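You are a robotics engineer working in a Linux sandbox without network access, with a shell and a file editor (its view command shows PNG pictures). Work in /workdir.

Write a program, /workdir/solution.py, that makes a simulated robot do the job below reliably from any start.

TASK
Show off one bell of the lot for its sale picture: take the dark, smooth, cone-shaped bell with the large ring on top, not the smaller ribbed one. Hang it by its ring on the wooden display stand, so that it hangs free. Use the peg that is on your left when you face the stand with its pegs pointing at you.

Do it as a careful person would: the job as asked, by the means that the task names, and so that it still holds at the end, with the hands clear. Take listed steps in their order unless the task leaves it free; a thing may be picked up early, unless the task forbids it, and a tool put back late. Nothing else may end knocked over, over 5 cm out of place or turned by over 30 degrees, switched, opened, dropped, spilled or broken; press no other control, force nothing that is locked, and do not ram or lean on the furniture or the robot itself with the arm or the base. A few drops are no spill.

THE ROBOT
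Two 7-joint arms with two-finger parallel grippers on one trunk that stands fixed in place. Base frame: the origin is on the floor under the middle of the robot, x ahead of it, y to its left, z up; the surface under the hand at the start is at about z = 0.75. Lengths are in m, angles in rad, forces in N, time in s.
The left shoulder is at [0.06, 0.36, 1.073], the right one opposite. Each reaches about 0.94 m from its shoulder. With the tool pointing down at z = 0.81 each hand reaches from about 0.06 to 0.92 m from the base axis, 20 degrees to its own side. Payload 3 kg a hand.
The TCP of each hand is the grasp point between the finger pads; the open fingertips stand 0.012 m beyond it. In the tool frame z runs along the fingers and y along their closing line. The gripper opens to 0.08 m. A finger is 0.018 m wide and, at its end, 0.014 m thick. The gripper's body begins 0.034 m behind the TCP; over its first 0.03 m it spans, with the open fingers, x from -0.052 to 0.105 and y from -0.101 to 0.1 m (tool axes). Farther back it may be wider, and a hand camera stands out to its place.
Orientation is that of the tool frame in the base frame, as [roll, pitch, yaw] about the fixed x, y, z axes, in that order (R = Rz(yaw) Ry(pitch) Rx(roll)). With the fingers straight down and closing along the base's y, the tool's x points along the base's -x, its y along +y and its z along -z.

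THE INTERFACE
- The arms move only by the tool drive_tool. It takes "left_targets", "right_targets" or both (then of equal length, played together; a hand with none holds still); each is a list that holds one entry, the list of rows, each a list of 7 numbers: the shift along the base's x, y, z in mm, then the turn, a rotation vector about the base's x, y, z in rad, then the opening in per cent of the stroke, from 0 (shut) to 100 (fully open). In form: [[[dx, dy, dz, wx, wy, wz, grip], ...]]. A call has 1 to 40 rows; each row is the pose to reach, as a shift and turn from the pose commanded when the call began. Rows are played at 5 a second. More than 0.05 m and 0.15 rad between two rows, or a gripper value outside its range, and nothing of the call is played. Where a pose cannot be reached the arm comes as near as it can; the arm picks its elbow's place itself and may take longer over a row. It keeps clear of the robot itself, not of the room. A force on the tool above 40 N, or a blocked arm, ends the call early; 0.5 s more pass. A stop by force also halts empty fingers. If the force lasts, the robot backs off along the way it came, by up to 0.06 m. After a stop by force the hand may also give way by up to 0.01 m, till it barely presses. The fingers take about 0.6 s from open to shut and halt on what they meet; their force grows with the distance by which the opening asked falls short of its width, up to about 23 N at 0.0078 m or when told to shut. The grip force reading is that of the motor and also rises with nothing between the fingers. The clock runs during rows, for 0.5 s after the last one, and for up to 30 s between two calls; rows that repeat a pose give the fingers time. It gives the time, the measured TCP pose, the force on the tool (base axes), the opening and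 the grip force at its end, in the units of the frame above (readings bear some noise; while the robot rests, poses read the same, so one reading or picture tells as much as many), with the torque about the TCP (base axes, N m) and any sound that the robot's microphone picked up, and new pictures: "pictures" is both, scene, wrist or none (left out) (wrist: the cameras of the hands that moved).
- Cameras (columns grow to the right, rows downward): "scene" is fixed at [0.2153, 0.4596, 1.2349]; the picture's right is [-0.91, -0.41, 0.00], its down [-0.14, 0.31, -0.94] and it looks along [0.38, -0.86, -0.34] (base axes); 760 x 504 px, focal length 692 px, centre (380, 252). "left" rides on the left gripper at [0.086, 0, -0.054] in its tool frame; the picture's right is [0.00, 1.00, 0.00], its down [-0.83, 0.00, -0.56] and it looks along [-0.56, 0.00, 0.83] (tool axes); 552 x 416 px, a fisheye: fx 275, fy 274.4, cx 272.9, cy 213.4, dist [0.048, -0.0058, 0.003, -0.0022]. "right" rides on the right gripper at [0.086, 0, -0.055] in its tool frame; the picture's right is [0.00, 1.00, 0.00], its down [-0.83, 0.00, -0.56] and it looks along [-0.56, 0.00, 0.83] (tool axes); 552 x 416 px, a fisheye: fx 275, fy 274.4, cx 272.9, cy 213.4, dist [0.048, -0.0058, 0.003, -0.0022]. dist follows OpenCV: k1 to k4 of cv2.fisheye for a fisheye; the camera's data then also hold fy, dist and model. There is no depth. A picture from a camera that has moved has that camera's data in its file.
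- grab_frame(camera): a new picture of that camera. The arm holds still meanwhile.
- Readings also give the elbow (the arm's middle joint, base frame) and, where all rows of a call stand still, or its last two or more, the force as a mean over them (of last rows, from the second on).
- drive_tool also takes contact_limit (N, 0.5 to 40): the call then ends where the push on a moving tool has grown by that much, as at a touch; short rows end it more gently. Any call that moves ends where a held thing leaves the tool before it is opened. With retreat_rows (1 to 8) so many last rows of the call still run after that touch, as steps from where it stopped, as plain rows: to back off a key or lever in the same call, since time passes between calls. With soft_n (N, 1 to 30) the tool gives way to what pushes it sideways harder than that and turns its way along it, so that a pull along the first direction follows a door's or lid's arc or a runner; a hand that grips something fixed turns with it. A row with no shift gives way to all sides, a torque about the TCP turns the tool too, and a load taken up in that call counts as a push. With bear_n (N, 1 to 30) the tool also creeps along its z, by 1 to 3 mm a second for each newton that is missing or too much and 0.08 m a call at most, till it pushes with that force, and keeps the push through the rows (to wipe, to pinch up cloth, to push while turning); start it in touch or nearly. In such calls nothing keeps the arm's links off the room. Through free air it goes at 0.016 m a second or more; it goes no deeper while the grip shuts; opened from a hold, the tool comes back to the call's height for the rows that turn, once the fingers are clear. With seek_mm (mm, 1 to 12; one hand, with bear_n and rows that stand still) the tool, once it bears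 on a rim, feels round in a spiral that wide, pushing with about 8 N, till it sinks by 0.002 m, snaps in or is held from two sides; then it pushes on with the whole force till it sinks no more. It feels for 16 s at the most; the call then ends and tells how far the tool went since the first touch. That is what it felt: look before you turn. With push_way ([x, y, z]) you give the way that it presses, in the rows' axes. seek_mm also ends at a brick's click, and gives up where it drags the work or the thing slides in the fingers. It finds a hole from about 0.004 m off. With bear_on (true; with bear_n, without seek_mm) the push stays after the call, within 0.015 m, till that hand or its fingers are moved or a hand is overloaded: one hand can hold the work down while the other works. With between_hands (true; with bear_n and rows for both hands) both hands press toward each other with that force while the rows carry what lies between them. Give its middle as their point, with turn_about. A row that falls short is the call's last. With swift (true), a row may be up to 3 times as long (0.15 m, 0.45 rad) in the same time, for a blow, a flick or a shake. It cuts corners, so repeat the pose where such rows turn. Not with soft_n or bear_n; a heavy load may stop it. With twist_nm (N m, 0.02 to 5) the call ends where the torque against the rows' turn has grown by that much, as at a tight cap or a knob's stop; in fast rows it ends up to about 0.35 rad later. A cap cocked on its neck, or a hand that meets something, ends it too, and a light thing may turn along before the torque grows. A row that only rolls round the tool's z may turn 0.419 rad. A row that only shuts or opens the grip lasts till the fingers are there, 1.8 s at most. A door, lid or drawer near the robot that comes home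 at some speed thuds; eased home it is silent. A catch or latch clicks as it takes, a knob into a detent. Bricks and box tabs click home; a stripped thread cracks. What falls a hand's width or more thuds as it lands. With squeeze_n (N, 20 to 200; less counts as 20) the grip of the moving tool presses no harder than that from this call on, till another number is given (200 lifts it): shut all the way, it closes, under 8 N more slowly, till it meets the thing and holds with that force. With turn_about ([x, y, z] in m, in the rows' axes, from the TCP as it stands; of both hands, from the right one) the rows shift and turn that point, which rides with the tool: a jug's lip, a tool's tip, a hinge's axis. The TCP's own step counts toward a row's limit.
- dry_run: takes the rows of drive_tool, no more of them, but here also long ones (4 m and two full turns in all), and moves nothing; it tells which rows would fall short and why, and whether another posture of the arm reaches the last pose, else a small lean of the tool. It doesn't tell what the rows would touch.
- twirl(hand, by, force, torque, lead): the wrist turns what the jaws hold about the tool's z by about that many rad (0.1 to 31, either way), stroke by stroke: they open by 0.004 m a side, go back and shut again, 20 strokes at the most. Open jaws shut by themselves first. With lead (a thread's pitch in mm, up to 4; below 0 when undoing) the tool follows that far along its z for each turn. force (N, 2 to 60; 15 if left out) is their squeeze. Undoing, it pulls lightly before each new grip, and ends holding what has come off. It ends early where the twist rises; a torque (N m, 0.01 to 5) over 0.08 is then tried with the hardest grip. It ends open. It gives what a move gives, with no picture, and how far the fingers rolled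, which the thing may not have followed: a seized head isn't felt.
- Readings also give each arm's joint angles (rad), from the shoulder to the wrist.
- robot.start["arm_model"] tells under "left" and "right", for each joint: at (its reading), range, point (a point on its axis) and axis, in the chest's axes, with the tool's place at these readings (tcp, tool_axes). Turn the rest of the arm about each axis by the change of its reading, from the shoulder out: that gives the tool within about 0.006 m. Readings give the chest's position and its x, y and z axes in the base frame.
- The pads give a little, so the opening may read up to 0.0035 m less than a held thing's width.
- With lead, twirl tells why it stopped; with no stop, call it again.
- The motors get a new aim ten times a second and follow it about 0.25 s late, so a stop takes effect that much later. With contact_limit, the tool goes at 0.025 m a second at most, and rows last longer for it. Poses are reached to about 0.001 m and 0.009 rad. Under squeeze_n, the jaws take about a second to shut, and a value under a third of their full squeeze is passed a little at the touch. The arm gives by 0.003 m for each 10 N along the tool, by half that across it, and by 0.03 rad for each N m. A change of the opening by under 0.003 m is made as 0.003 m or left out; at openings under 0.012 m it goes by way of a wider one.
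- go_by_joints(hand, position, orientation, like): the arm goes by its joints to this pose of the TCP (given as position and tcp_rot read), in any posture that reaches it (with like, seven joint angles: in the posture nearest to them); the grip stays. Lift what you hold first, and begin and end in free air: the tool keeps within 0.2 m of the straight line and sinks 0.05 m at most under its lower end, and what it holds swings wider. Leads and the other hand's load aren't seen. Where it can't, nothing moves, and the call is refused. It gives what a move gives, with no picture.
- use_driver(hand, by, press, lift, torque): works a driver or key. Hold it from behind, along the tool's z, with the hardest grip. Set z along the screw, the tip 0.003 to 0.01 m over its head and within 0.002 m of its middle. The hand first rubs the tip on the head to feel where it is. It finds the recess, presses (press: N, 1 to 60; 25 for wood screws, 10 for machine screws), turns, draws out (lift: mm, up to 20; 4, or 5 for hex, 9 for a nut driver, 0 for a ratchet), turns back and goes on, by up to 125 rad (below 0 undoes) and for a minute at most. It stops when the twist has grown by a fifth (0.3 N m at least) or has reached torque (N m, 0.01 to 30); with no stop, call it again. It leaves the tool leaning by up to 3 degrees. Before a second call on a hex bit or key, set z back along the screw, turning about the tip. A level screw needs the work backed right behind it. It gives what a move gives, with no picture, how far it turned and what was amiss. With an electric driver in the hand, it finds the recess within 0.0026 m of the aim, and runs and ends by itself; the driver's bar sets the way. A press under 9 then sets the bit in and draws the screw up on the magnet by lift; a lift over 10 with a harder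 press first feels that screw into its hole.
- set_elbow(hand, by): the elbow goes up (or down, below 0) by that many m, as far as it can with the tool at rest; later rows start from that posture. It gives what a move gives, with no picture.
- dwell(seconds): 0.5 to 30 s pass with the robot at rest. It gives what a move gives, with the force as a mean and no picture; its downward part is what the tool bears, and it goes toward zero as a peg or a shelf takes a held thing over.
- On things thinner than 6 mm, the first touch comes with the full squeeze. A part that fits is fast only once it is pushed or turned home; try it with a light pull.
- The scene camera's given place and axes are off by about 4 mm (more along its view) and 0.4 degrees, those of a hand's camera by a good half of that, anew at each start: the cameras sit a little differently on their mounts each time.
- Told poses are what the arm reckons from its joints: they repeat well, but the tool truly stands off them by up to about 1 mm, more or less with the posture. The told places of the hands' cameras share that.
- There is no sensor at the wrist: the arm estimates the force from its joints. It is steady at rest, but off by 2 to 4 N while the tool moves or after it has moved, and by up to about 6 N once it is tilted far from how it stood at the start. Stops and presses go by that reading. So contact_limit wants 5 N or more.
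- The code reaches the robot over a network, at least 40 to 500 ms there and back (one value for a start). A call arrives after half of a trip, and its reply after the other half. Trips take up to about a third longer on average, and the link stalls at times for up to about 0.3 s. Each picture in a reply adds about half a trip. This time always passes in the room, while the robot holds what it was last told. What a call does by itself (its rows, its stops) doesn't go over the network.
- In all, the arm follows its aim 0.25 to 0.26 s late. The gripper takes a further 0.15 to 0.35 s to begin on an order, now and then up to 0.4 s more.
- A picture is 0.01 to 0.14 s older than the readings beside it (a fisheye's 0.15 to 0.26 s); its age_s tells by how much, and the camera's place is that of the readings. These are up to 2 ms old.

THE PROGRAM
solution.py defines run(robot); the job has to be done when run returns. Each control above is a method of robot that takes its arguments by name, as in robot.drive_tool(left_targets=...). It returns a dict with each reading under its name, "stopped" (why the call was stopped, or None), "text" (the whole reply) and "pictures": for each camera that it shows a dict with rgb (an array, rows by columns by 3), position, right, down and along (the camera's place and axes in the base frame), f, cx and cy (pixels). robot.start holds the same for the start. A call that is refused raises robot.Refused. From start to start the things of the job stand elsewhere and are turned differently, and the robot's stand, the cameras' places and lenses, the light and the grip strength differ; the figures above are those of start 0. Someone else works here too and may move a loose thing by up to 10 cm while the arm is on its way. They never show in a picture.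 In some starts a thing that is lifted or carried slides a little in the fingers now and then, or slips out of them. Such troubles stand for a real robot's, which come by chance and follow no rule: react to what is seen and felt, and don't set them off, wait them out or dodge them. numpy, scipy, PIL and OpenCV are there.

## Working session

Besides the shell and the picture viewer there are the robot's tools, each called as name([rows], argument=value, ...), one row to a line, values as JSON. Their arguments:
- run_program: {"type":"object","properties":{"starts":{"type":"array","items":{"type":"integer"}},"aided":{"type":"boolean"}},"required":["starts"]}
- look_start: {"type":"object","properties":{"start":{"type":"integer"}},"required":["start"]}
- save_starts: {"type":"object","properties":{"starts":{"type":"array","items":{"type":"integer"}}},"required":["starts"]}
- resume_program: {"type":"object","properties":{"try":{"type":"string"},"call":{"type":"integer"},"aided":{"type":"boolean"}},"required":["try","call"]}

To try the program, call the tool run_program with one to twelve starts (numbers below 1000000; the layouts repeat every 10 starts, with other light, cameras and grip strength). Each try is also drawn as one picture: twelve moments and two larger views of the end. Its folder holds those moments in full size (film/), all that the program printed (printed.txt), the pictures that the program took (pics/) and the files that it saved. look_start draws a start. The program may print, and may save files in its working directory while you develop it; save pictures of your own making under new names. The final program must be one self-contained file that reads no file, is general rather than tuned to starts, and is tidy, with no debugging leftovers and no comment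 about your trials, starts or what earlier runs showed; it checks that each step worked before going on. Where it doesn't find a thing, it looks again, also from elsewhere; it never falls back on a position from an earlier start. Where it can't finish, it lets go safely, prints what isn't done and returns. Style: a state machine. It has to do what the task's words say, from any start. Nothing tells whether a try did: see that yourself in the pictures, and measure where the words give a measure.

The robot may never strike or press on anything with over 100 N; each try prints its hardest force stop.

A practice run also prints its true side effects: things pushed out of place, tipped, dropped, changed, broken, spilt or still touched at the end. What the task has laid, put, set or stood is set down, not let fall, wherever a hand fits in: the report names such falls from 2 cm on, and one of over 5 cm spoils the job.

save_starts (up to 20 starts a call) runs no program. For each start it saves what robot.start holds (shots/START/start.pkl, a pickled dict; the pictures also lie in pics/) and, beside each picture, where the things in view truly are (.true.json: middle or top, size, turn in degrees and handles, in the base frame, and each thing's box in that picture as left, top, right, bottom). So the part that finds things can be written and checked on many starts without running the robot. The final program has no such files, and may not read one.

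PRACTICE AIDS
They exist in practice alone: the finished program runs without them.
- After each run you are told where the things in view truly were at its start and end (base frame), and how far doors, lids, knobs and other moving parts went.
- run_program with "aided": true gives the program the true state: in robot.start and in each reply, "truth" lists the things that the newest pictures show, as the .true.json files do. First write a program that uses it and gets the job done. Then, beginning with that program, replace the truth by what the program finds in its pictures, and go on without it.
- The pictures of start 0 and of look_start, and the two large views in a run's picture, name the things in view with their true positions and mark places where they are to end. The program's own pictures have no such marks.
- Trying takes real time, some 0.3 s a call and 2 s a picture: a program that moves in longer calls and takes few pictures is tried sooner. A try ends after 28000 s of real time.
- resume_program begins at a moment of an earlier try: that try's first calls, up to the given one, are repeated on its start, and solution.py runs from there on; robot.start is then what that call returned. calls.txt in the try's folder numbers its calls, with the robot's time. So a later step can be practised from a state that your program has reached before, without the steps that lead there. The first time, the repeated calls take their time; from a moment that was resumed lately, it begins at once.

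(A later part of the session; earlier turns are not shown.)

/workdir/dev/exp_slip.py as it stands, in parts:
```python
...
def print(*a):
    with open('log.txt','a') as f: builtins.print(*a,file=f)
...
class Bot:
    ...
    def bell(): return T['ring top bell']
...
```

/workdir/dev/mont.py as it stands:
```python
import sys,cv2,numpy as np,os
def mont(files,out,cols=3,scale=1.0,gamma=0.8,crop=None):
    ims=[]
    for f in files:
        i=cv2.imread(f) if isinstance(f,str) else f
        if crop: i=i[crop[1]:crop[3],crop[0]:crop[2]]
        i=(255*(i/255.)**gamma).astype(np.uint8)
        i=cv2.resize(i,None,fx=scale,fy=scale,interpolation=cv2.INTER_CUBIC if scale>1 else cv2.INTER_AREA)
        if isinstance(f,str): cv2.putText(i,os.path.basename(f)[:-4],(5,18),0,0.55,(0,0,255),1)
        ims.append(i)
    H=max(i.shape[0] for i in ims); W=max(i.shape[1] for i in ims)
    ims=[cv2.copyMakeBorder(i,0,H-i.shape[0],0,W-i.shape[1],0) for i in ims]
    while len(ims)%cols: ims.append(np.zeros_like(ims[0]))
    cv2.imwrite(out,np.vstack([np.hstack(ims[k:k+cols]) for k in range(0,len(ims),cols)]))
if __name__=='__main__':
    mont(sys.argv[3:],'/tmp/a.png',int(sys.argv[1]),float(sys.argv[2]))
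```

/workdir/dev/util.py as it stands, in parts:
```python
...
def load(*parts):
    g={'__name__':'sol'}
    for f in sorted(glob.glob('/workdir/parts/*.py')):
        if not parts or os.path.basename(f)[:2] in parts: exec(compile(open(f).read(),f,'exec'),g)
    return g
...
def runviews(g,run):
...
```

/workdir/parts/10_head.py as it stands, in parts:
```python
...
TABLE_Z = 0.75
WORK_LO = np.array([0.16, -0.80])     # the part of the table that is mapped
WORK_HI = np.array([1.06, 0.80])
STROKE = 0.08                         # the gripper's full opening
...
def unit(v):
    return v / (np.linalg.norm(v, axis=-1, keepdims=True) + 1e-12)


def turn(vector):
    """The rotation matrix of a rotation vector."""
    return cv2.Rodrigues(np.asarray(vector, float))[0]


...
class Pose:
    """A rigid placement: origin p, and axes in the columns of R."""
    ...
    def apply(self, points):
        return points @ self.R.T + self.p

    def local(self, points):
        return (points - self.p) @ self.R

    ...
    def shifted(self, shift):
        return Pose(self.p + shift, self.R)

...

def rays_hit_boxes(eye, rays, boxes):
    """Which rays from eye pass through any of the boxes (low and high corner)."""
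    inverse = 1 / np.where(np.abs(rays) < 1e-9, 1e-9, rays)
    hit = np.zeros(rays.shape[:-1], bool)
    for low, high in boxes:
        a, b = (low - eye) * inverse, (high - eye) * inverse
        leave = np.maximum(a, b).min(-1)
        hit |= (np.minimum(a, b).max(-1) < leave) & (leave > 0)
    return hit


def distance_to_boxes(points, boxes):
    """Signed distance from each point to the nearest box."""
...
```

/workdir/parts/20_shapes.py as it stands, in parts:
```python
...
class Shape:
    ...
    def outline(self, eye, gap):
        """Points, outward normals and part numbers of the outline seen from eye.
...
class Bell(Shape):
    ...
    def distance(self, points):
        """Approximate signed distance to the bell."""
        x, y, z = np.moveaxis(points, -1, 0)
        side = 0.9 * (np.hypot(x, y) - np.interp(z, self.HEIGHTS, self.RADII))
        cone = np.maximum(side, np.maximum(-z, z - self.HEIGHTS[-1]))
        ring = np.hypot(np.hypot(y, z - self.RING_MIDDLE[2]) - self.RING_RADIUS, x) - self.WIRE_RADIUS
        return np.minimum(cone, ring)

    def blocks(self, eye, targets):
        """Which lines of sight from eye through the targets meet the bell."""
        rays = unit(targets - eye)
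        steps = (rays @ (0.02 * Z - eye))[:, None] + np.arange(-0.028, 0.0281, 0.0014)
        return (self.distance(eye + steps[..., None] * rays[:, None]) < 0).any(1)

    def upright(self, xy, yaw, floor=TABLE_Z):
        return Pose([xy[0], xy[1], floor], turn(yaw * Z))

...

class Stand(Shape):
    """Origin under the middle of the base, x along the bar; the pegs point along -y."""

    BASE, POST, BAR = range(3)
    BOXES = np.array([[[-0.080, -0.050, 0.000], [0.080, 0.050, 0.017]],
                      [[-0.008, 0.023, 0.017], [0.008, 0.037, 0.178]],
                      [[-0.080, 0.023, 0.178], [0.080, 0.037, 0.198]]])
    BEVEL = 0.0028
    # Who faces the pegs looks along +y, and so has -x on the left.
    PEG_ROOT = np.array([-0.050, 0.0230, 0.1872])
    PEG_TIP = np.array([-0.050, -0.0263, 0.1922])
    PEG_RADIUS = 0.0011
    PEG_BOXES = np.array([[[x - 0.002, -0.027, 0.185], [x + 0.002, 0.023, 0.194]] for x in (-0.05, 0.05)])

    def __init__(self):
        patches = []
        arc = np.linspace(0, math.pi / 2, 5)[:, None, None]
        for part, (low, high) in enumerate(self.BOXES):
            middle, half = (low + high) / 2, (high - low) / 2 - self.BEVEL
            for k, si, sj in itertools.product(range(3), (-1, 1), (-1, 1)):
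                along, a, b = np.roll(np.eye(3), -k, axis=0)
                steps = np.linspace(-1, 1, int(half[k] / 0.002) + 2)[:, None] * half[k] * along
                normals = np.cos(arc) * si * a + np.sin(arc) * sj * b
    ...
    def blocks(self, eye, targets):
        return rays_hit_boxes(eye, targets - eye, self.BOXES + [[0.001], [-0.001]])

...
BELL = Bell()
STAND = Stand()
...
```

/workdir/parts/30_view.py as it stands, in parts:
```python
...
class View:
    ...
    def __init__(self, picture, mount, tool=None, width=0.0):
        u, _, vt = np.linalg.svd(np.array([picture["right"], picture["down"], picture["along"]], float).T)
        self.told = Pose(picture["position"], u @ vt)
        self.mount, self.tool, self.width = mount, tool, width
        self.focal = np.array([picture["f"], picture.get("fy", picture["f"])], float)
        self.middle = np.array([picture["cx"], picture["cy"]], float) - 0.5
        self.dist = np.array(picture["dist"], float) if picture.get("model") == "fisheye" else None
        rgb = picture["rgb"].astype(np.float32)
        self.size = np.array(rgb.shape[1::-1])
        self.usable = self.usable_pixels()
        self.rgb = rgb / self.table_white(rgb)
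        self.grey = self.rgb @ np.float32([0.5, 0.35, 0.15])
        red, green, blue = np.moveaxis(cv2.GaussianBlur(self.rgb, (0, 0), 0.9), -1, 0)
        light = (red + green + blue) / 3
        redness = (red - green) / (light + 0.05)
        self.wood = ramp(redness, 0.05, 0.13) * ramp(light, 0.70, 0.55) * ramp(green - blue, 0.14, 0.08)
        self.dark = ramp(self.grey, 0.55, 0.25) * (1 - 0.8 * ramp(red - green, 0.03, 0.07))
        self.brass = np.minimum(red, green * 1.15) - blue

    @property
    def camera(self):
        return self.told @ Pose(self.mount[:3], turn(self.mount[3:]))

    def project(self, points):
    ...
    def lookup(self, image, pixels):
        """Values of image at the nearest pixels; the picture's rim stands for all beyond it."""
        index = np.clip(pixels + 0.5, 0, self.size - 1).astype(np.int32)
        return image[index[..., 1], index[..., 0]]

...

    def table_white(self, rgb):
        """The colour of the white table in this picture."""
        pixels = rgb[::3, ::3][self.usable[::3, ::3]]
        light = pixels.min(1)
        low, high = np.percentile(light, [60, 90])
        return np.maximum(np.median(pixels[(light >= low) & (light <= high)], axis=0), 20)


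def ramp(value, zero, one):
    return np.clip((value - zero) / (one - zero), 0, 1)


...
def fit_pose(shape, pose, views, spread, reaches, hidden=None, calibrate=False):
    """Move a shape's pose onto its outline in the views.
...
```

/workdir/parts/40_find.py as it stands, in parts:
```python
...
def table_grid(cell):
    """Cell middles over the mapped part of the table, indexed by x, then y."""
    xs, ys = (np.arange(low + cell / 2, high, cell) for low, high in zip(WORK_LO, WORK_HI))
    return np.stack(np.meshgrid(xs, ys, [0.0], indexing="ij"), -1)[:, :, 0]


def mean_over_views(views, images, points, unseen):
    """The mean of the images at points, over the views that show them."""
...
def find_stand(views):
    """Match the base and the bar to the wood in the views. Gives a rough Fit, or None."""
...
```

View /tmp/a.png

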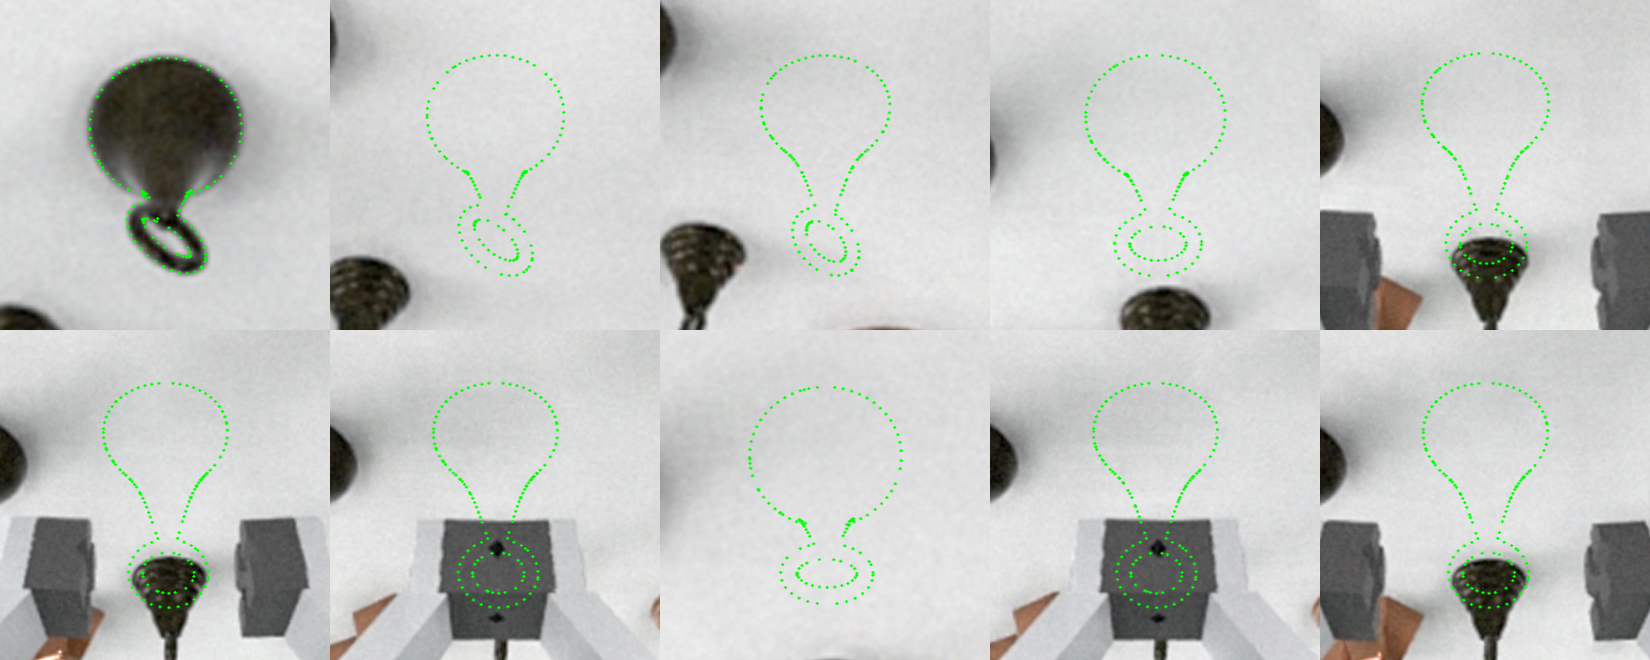

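```bash
cd /workdir && cat >> parts/40_find.py <<'E'
def behind(shape, pose):
    """A test for which points that shape hides from a view."""
    def hidden(view, points):
        eye, points = pose.local(view.camera.p), pose.local(points)
        return shape.blocks(eye, points, stop=True)
    return hidden


def bell_score(fit):
    """From 0 to 1: how well both the cone and its large ring are borne out."""
    cone = fit.support[BELL.CONE] * min(1, fit.seen[BELL.CONE] / 30)
    ring = fit.support[1:] @ fit.seen[1:] / max(fit.seen[1:].sum(), 12)
    return math.sqrt(cone * ring)


def floor_under(points, stand):
    on_base = (np.abs(stand.local(points)[..., :2]) < STAND.BOXES[STAND.BASE, 1, :2]).all(-1)
    return TABLE_Z + on_base * STAND.BOXES[STAND.BASE, 1, 2]


def dark_spots(views, stand):
    """Places on the table where something dark of about the bell's size is."""
    cell = 0.003
    grid = table_grid(cell)
    grid[..., 2] = floor_under(grid, stand)
    dark = mean_over_views(views, [view.dark for view in views], grid + 0.01 * Z, 0.0)
    radius = np.hypot(*np.mgrid[-8:9, -8:9]) * cell
    disc, band = np.float32(radius < 0.008), np.float32((radius > 0.019) & (radius < 0.025))
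    inner, outer = (cv2.filter2D(dark, -1, kernel / kernel.sum()) for kernel in (disc, band))
    merit = (inner - outer) * (inner > 0.45)
    peaks = (merit > 0.3) & (merit == ndimage.maximum_filter(merit, 5))
    return grid[peaks][np.argsort(-merit[peaks])][:30]


def views_of(point, views, hidden, count):
    """The nearest views that show point."""
    points = point + 0.012 * np.vstack([np.eye(3), -np.eye(3)])
    showing = [view for view in views
               if (view.lookup(view.usable, view.project(points)) & ~hidden(view, points)).mean() > 0.8]
    return sorted(showing, key=lambda view: np.linalg.norm(view.camera.p - point))[:count]


def match_outline(poses, shifts, views):
    """The bell's poses, each at the shift at which it matches the views best; the best first."""
    matches = []
    for pose in poses:
        score = np.zeros(len(shifts))
        for view in views:
            eye, middle = view.camera.p, pose.apply(BELL.BODY_MIDDLE)
            gap = max(0.0014, 1.3 * np.linalg.norm(middle - eye) / view.focal[0])
            points, normals, parts = BELL.outline(pose.local(eye), gap)
            inset = np.where(parts == BELL.CONE, gap, BELL.WIRE_RADIUS)[:, None]
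            moves = (view.project(middle + shifts) - view.project(middle))[:, None]
            inside, outside = (view.project(pose.apply(p)) + moves
                               for p in (points - inset * normals, points + gap * normals))
            shown = view.lookup(view.usable, outside)
            inside, outside = view.lookup(view.grey, inside), view.lookup(view.grey, outside)
            edge = ramp((outside - inside) / (inside + 0.15), 0.05, 0.7)
            score += np.where(shown, edge, 0.3).mean(1)
        matches.append((score.max(), pose.shifted(shifts[score.argmax()])))
    return [pose for _, pose in sorted(matches, key=lambda match: -match[0])]


def bell_at(spot, views, stand):
    """The best Fit of a standing or lying bell about a spot on the table, or None if it is out of view."""
    hidden = behind(STAND, stand)
    views = views_of(spot + 0.012 * Z, views, hidden, 4)
    if not views:
        return None
    shifts = np.array([[x, y, 0] for x in range(-4, 5) for y in range(-4, 5)]) * 0.0018
    standing = [BELL.upright(spot, yaw) for yaw in np.radians(np.arange(0, 180, 30))]
    lying = [BELL.lying(spot, heading) for heading in np.radians(np.arange(0, 360, 15))]
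    fits = [fit_pose(BELL, pose, views, [0.004, 0.004, 0.002, tilt, tilt, 0.4], (3, 2.5, 2), hidden)
            for poses, tilt in ((standing, 0.03), (lying, 0.15))
            for pose in match_outline(poses, shifts, views[:2])[:2]]
    return max(fits, key=bell_score)


def bell_candidates(views, stand):
    """Fits of the bell to all dark spots, the likeliest first."""
    fits = [bell_at(spot, views, stand) for spot in dark_spots(views, stand)]
    return sorted((fit for fit in fits if fit), key=bell_score, reverse=True)


E
python - <<'E'
p='/workdir/parts/20_shapes.py'; s=open(p).read()
a=s.index('    def upright(self'); b=s.index('class Stand(Shape)')
s=s[:a]+'''    def upright(self, spot, yaw):
        return Pose(spot, turn(yaw * Z))

    def lying(self, spot, heading):
        """On its rim and ring, with its body over spot and its ring toward heading."""
        R = turn(heading * Z) @ turn(self.LYING_TILT * Y)
        return Pose(spot - R @ self.BODY_MIDDLE * [1, 1, 0] - (self.points @ R[2]).min() * Z, R)


'''+s[b:]
s=s.replace('''        """Which lines of sight from eye through the targets meet the bell."""
        rays = unit(targets - eye)
        steps = (rays @ (0.02 * Z - eye))[:, None] + np.arange(-0.028, 0.0281, 0.0014)
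        return (self.distance(eye + steps[..., None] * rays[:, None]) < 0).any(1)''','''        """Which lines of sight from eye through the targets meet the bell."""
        rays = unit(targets - eye)
        steps = (rays @ (0.02 * Z - eye))[:, None] + np.arange(-0.027, 0.0271, 0.0018)
        return (self.distance(eye + steps[..., None] * rays[:, None]) < 0).any(1)''')
s=s.replace("return rays_hit_boxes(eye, targets - eye, self.BOXES + [[0.001], [-0.001]])",'''"""Which lines of sight from eye through the targets meet the stand."""
        return rays_hit_boxes(eye, targets - eye, self.BOXES + [[0.001], [-0.001]])''')
open(p,'w').write(s)
p='/workdir/parts/10_head.py'; s=open(p).read()
s=s.replace('''def rays_hit_boxes(eye, rays, boxes):
    """Which rays from eye pass through any of the boxes (low and high corner)."""''','''def rays_hit_boxes(eye, rays, boxes, length=np.inf):
    """Which rays from eye pass through any of the boxes (low and high corner) within length."""''')
s=s.replace('''        leave = np.maximum(a, b).min(-1)
        hit |= (np.minimum(a, b).max(-1) < leave) & (leave > 0)''','''        hit |= np.maximum(np.minimum(a, b).max(-1), 0) < np.minimum(np.maximum(a, b).min(-1), length)''')
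open(p,'w').write(s)
p='/workdir/parts/40_find.py'; s=open(p).read()
a=s.index('def behind('); b=s.index('def bell_score')
s=s[:a]+'''def behind_stand(stand):
    """A test for which points the stand hides from a view."""
    def hidden(view, points):
        eye = stand.local(view.camera.p)
        return rays_hit_boxes(eye, stand.local(points) - eye, STAND.BOXES - [0, 0, 0.002], 1)
    return hidden


'''+s[b:].replace("behind(STAND, stand)","behind_stand(stand)")
open(p,'w').write(s)
E
cat > /tmp/t.py <<'E'
import sys,time; sys.path.insert(0,'/workdir/dev')
from util import *
g=load(); globals().update({k:v for k,v in g.items() if not k.startswith('__')})
np.set_printoptions(precision=1,suppress=True,linewidth=200)
ims=[]
for s in [0,1,4,5,7,9]:
    arms,V,T=runviews(g,f'008_start{s}'); t=T['display stand']; b=T['ring top bell']
    for side in arms:
        W=[v for v in V if v.side==side]
        f=find_stand(W[:4])
        st=fit_pose(STAND,Pose([*f.pose.p[:2],.75],f.pose.R),W,[.01,.01,.0005,.001,.001,.1],(12,8,5,3,2,2),calibrate=True).pose
        t0=time.time(); n=len(dark_spots(W,st)); t1=time.time(); C=bell_candidates(W,st)
        print(s,side,n,round(t1-t0,1),round(time.time()-t1,1),' | '.join('%.2f %s d%.0f'%(bell_score(c),'U' if c.pose.R[2,2]>.7 else 'L',1000*np.linalg.norm(c.pose.p[:2]-b['centre'][:2])) for c in C[:5]))
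E
python /tmp/t.py
```

```text
0 left 30 0.1 2.7 0.93 U d1 | 0.61 U d609 | 0.59 L d348 | 0.56 L d371 | 0.55 L d174
0 right 30 0.1 3.2 0.90 U d1 | 0.75 L d765 | 0.68 L d440 | 0.62 L d430 | 0.60 L d435
1 left 30 0.1 2.9 0.90 U d1 | 0.52 L d137 | 0.49 L d305 | 0.49 U d241 | 0.49 L d303
1 right 30 0.1 2.7 0.86 U d1 | 0.56 L d305 | 0.51 U d695 | 0.51 U d240 | 0.51 L d840
4 left 30 0.1 2.9 0.93 U d2 | 0.57 L d99 | 0.55 U d718 | 0.54 L d1060 | 0.53 U d264
4 right 30 0.1 2.9 0.82 U d1 | 0.69 L d721 | 0.60 L d345 | 0.52 U d264 | 0.51 L d748
5 left 30 0.1 2.9 1.00 U d1 | 0.62 L d484 | 0.62 L d439 | 0.62 L d484 | 0.61 L d161
5 right 30 0.1 3.1 0.96 U d3 | 0.55 L d429 | 0.54 L d811 | 0.52 U d401 | 0.47 U d391
7 left 30 0.1 2.5 0.97 U d1 | 0.51 L d759 | 0.51 L d318 | 0.50 L d447 | 0.47 L d359
7 right 30 0.1 2.6 0.86 U d0 | 0.75 L d307 | 0.68 L d736 | 0.61 L d442 | 0.57 L d308
9 left 30 0.1 3.0 0.95 U d1 | 0.59 L d175 | 0.54 U d761 | 0.53 L d695 | 0.53 L d592
9 right 30 0.1 3.2 0.95 U d0 | 0.58 L d169 | 0.53 L d425 | 0.52 L d282 | 0.51 L d306
```

```bash
cd /workdir && cat > parts/50_map.py <<'E'
# -------------------------------------------------------------- height map

def disc(radius):
    return np.uint8(np.hypot(*np.mgrid[-radius:radius + 1, -radius:radius + 1]) <= radius + 0.3)


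class TableMap:
    """The height of all that stands on the table but the stand and the bell.

    Space is free where a view looks through it onto the white table.
    """

    CELL = 0.004
    LAYERS = np.arange(0.003, 0.24, 0.005)
    VOTES = 9       # only so many of the newest views count, since things may be moved
    WALL = 10.0

    def __init__(self, views, stand, bell=None):
        self.stand = stand
        self.grid = table_grid(self.CELL) + TABLE_Z * Z
        whites = [view.white() for view in views]
        bare = mean_over_views(views, whites, self.grid, 0.0) > 0.55
        outline = self.table_outline(bare)
        self.on_table = cv2.fillConvexPoly(np.zeros(bare.shape, np.uint8), outline, 1) > 0
        rim = self.grid[self.on_table & ~ndimage.binary_erosion(self.on_table)]
        evidence = [(view, self.table_in_view(view, rim), white) for view, white in zip(views, whites)]
        heights = self.carve(evidence[::-1], bell)
        self.room = ndimage.distance_transform_edt(self.on_table & bare & (heights == 0)) * self.CELL
        far_edge = self.grid[self.on_table][:, 0].max()
        heights[~self.on_table & (self.grid[..., 0] > far_edge - 0.04)] = self.WALL
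        self.clutter = np.float32(TABLE_Z + heights)
        self.skyline = self.clutter.copy()
        inside = stand.local(self.grid)[..., :2]
        for low, high in STAND.SOLIDS:
            under = ((inside > low[:2] - self.CELL) & (inside < high[:2] + self.CELL)).all(-1)
            self.skyline[under] = np.maximum(self.skyline[under], TABLE_Z + high[2])
        self.grown = {}

    @staticmethod
    def table_outline(bare):
        """The hull of the largest white area, as (column, row) corners."""
        regions, _ = ndimage.label(ndimage.binary_opening(bare, disc(2)))
        largest = regions == 1 + np.bincount(regions[regions > 0] - 1).argmax()
        return cv2.convexHull(np.argwhere(largest)[:, ::-1].astype(np.int32))

    @staticmethod
    def table_in_view(view, rim):
        """The pixels whose lines of sight end on the table."""
        middle = rim.mean(0)
        rim = rim[np.argsort(np.arctan2(*(rim - middle).T[:2]))]
        mask = cv2.fillPoly(np.zeros(view.usable.shape, np.uint8), [view.project(rim).astype(np.int32)], 1)
        return view.usable & (mask > 0)

    def solid(self, points, evidence, bell):
        """Which of the points no view shows to be free."""
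        left, votes = np.arange(len(points)), np.zeros(len(points), int)
        for view, on_table, white in evidence:
            pixels = view.project(points[left])
            counts = view.lookup(on_table, pixels) & (votes[left] < self.VOTES)
            votes[left] += counts
            left = left[~(counts & view.lookup(white, pixels))]
        left = left[distance_to_boxes(self.stand.local(points[left]), STAND.BOXES) > 0.007]
        if bell is not None:
            left = left[BELL.distance(bell.local(points[left])) > 0.006]
        solid = np.zeros(len(points), bool)
        solid[left] = True
        return solid

    def carve(self, evidence, bell):
        """Heights of the solid columns, with what overhangs beside them."""
        footed = np.zeros_like(self.on_table)
        footed[self.on_table] = self.solid(self.grid[self.on_table] + self.LAYERS[0] * Z, evidence, bell)
        near = ndimage.binary_dilation(footed, disc(4)) & self.on_table
        voxels = self.grid[near][:, None] + self.LAYERS[:, None] * Z
        solid = self.solid(voxels.reshape(-1, 3), evidence, bell).reshape(voxels.shape[:2])
        stacked = np.zeros(near.shape, np.float32)
        stacked[near] = (np.logical_and.accumulate(solid, 1) * self.LAYERS).max(1)
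        solid &= self.LAYERS <= cv2.dilate(stacked, disc(4))[near][:, None]
        heights = np.zeros(near.shape)
        heights[near] = (solid * (self.LAYERS + 0.002)).max(1)
        return heights

    def at(self, image, points):
        index = np.clip((points[..., :2] - WORK_LO) / self.CELL, 0, np.array(image.shape) - 1).astype(int)
        return image[index[..., 0], index[..., 1]]

    def above(self, points, aside, with_stand=False):
        """How high each point is above all that stands within aside of it."""
        key = round(aside / self.CELL), with_stand
        if key not in self.grown:
            self.grown[key] = cv2.dilate(self.skyline if with_stand else self.clutter, disc(key[0]))
        return points[..., 2] - self.at(self.grown[key], points)


E
python - <<'E'
p='/workdir/parts/20_shapes.py'; s=open(p).read()
s=s.replace("""    PEG_BOXES = np.array([[[x - 0.002, -0.027, 0.185], [x + 0.002, 0.023, 0.194]] for x in (-0.05, 0.05)])
""","""    PEG_BOXES = np.array([[[x - 0.002, -0.027, 0.185], [x + 0.002, 0.023, 0.194]] for x in (-0.05, 0.05)])
    SOLIDS = np.vstack([BOXES, PEG_BOXES])
""")
open(p,'w').write(s)
p='/workdir/parts/30_view.py'; s=open(p).read()
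s=s.replace('''    def table_white(self, rgb):''','''    def white(self):
        """Pixels that show the bare table, less a rim round all else and less highlights."""
        rgb = cv2.blur(self.rgb, (2, 2))
        light = rgb.mean(-1)
        white = np.uint8((self.grey > 0.62) & (np.ptp(rgb, axis=-1) < 0.075 * light))
        return cv2.erode(cv2.morphologyEx(white, cv2.MORPH_OPEN, disc(2)), disc(1)) > 0

    def table_white(self, rgb):''')
open(p,'w').write(s)
E
cat >> dev/util.py <<'E'
def mapimg(m):
    h=np.clip((m.clutter-.75)/.15,0,1)
    im=cv2.applyColorMap((h*255).astype(np.uint8),cv2.COLORMAP_JET); im[m.clutter<.7501]=255; im[(m.clutter<.7501)&(m.room==0)]=215; im[~m.on_table]=150; im[m.clutter>2]=60
    im[m.skyline>m.clutter]=(40,80,120)
    return np.ascontiguousarray(im[::-1,::-1])
E
cat > /tmp/t.py <<'E'
import sys,time; sys.path.insert(0,'/workdir/dev')
from util import *
g=load(); globals().update({k:v for k,v in g.items() if not k.startswith('__')})
np.set_printoptions(precision=1,suppress=True,linewidth=200)
ims=[]
for s in [0,1,4,5,7,9]:
    arms,V,T=runviews(g,f'008_start{s}'); t=T['display stand']; b=T['ring top bell']
    for side in arms:
        W=[v for v in V if v.side==side]
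        f=find_stand(W[:4])
        st=fit_pose(STAND,Pose([*f.pose.p[:2],.75],f.pose.R),W,[.01,.01,.0005,.001,.001,.1],(12,8,5,3,2,2),calibrate=True).pose
    t0=time.time(); m=TableMap(V,st,BELL.upright(np.r_[b['centre'][:2],.75],math.radians(b['yaw']+90))); print(time.time()-t0,m.grid[m.on_table].min(0)*100,m.grid[m.on_table].max(0)*100, 'totem',(m.at(cv2.dilate(m.clutter,disc(2)),np.array(T['totem pole bell']['centre']))-.75)*1000)
    ims.append(mapimg(m))
mont(ims,'/tmp/a.png',2,2,1)
E
python /tmp/t.py
```

```text
1.2822484970092773 [ 24.2 -79.8  75. ] [105.8  65.4  75. ] totem 110.000015
1.438697099685669 [ 19.4 -79.8  75. ] [103.8  75.4  75. ] totem 110.000015
1.5388095378875732 [ 19.  -79.8  75. ] [103.8  70.6  75. ] totem 105.000015
1.4163482189178467 [ 19.4 -79.8  75. ] [103.8  65.4  75. ] totem 105.000015
1.503354787826538 [ 34.2 -67.8  75. ] [105.8  79.8  75. ] totem 240.00002
1.850813865661621 [ 19.4 -79.8  75. ] [103.8  70.2  75. ] totem 105.000015
```

View /tmp/a.png

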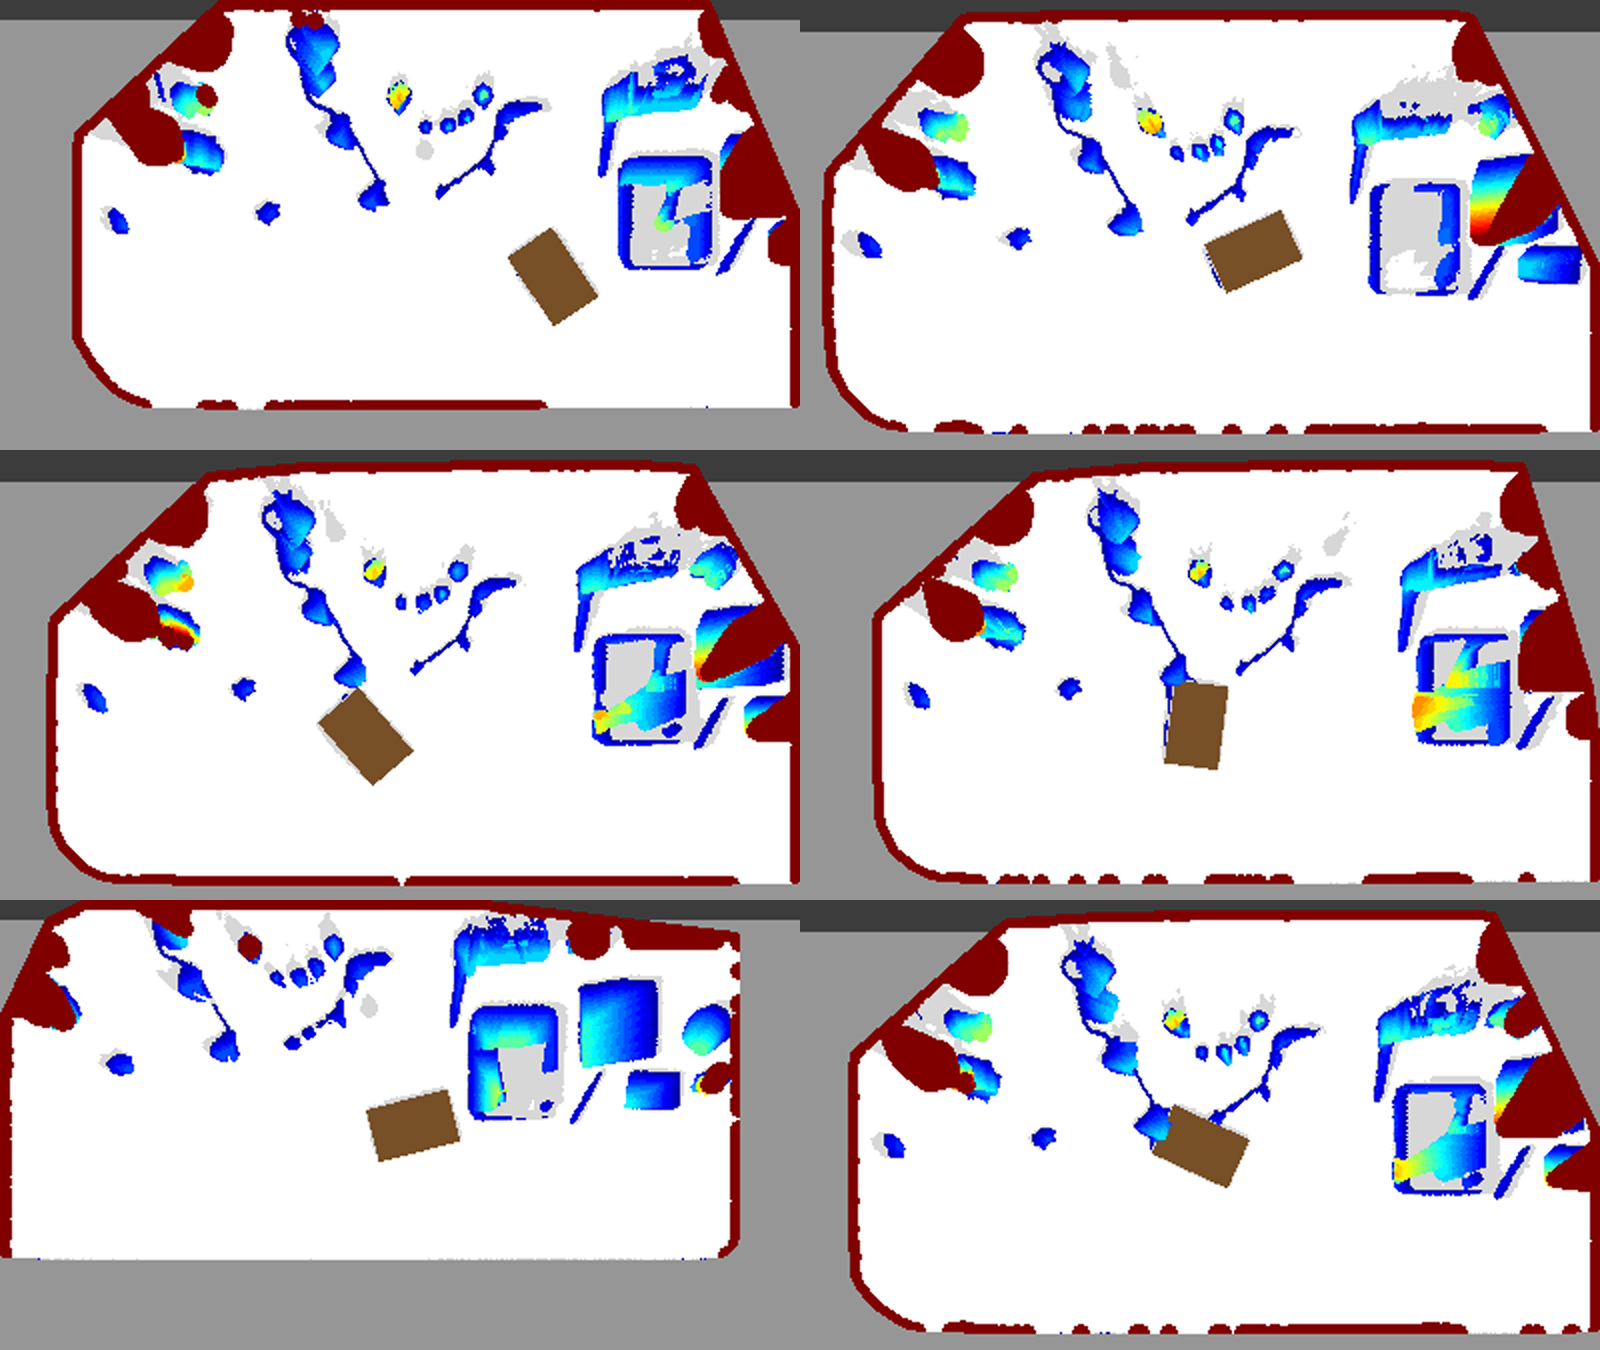

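```bash
cd /workdir && python - <<'E'
p='/workdir/parts/10_head.py'; s=open(p).read()
s=s.replace("np.array([0.16, -0.80])","np.array([0.14, -0.90])").replace("np.array([1.06, 0.80])","np.array([1.24, 0.90])")
open(p,'w').write(s)
p='/workdir/parts/30_view.py'; s=open(p).read()
a=s.index('    def white(self)'); b=s.index('    def table_white')
s=s[:a]+'''    def bare_depth(self):
        """How many pixels each pixel lies within the bare white table; highlights don't count."""
        rgb = cv2.blur(self.rgb, (3, 3))
        grey = cv2.GaussianBlur(self.grey, (0, 0), 0.6)
        white = (grey > 0.62) & (np.ptp(rgb, axis=-1) < 0.075 * rgb.mean(-1))
        white &= grey > 0.88 * cv2.morphologyEx(grey, cv2.MORPH_CLOSE, disc(3))
        return cv2.distanceTransform(cv2.morphologyEx(np.uint8(white), cv2.MORPH_OPEN, disc(2)), cv2.DIST_L2, 3)

'''+s[b:]
s=s.replace("        self.brass = np.minimum(red, green * 1.15) - blue\n","        self.brass = np.minimum(red, green * 1.15) - blue\n        self.bare = self.bare_depth()\n")
s=s.replace('''def ramp(value, zero, one):''','''def disc(radius):
    return np.uint8(np.hypot(*np.mgrid[-radius:radius + 1, -radius:radius + 1]) <= radius + 0.3)


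def ramp(value, zero, one):''')
open(p,'w').write(s)
p='/workdir/parts/50_map.py'; s=open(p).read()
a=s.index('def disc('); b=s.index('class TableMap')
s=s[:a]+s[b:]
a=s.index('        whites = [view.white()'); b=s.index('        self.clutter = np')
s=s[:a]+'''        bare = mean_over_views(views, [view.bare > 0 for view in views], self.grid, 0.0) > 0.55
        table = self.table_area(bare)
        rim = self.grid[table & ~ndimage.binary_erosion(table)]
        self.on_table = ndimage.binary_erosion(table, disc(4))
        heights = self.carve([(view, self.table_in_view(view, rim)) for view in views[::-1]], bell)
        self.room = ndimage.distance_transform_edt(self.on_table & bare & (heights == 0)) * self.CELL
        heights[~self.on_table & (self.grid[..., 0] > rim[:, 0].mean())] = self.LAYERS[-1]
        heights[self.grid[..., 0] > rim[:, 0].max() - 0.01] = self.WALL
'''+s[b:]
a=s.index('    def table_outline'); b=s.index('    @staticmethod\n    def table_in_view')
s=s[:a]+'''    def table_area(bare):
        """The cells within the hull of the largest white area."""
        regions, _ = ndimage.label(ndimage.binary_opening(bare, disc(2)))
        largest = regions == 1 + np.bincount(regions[regions > 0] - 1).argmax()
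        hull = cv2.convexHull(np.argwhere(largest)[:, ::-1].astype(np.int32))
        return cv2.fillConvexPoly(np.zeros(bare.shape, np.uint8), hull, 1) > 0

'''+s[b:]
s=s.replace('''        for view, on_table, white in evidence:
            pixels = view.project(points[left])
            counts = view.lookup(on_table, pixels) & (votes[left] < self.VOTES)
            votes[left] += counts
            left = left[~(counts & view.lookup(white, pixels))]''','''        for view, on_table in evidence:
            pixels = view.project(points[left])
            counts = view.lookup(on_table, pixels) & (votes[left] < self.VOTES)
            votes[left] += counts
            pixel = np.linalg.norm(points[left] - view.camera.p, axis=1) / view.focal[0]
            left = left[~(counts & ((view.lookup(view.bare, pixels) - 0.5) * pixel > self.SLACK))]''')
s=s.replace("    WALL = 10.0\n","    SLACK = 0.0032  # how far from a thing's outline a line of sight must pass\n    WALL = 10.0\n")
open(p,'w').write(s)
E
sed -i "s/np.array(T\['totem pole bell'\]\['centre'\]))-.75)\*1000)/np.array(T['totem pole bell']['centre'])+np.array([[0,0,0],[.002,-.167,0]]))-.75)*1000)/" /tmp/t.py; sed -i "s/2,2,1)/2,1.7,1)/" /tmp/t.py; python /tmp/t.py
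```

```text
1.3086063861846924 [ 25.8 -88.2  75. ] [108.2  64.2  75. ] totem [110. 110.]
1.446988821029663 [ 20.6 -86.6  75. ] [102.6  74.2  75. ] totem [110. 110.]
1.4041736125946045 [ 20.2 -88.2  75. ] [102.6  69.4  75. ] totem [110.  70.]
1.3946154117584229 [ 20.6 -88.2  75. ] [102.6  64.2  75. ] totem [105. 110.]
1.4356629848480225 [ 35.8 -67.   75. ] [117.8  88.2  75. ] totem [110. 110.]
1.3856308460235596 [ 20.6 -88.2  75. ] [102.6  69.   75. ] totem [110. 110.]
```

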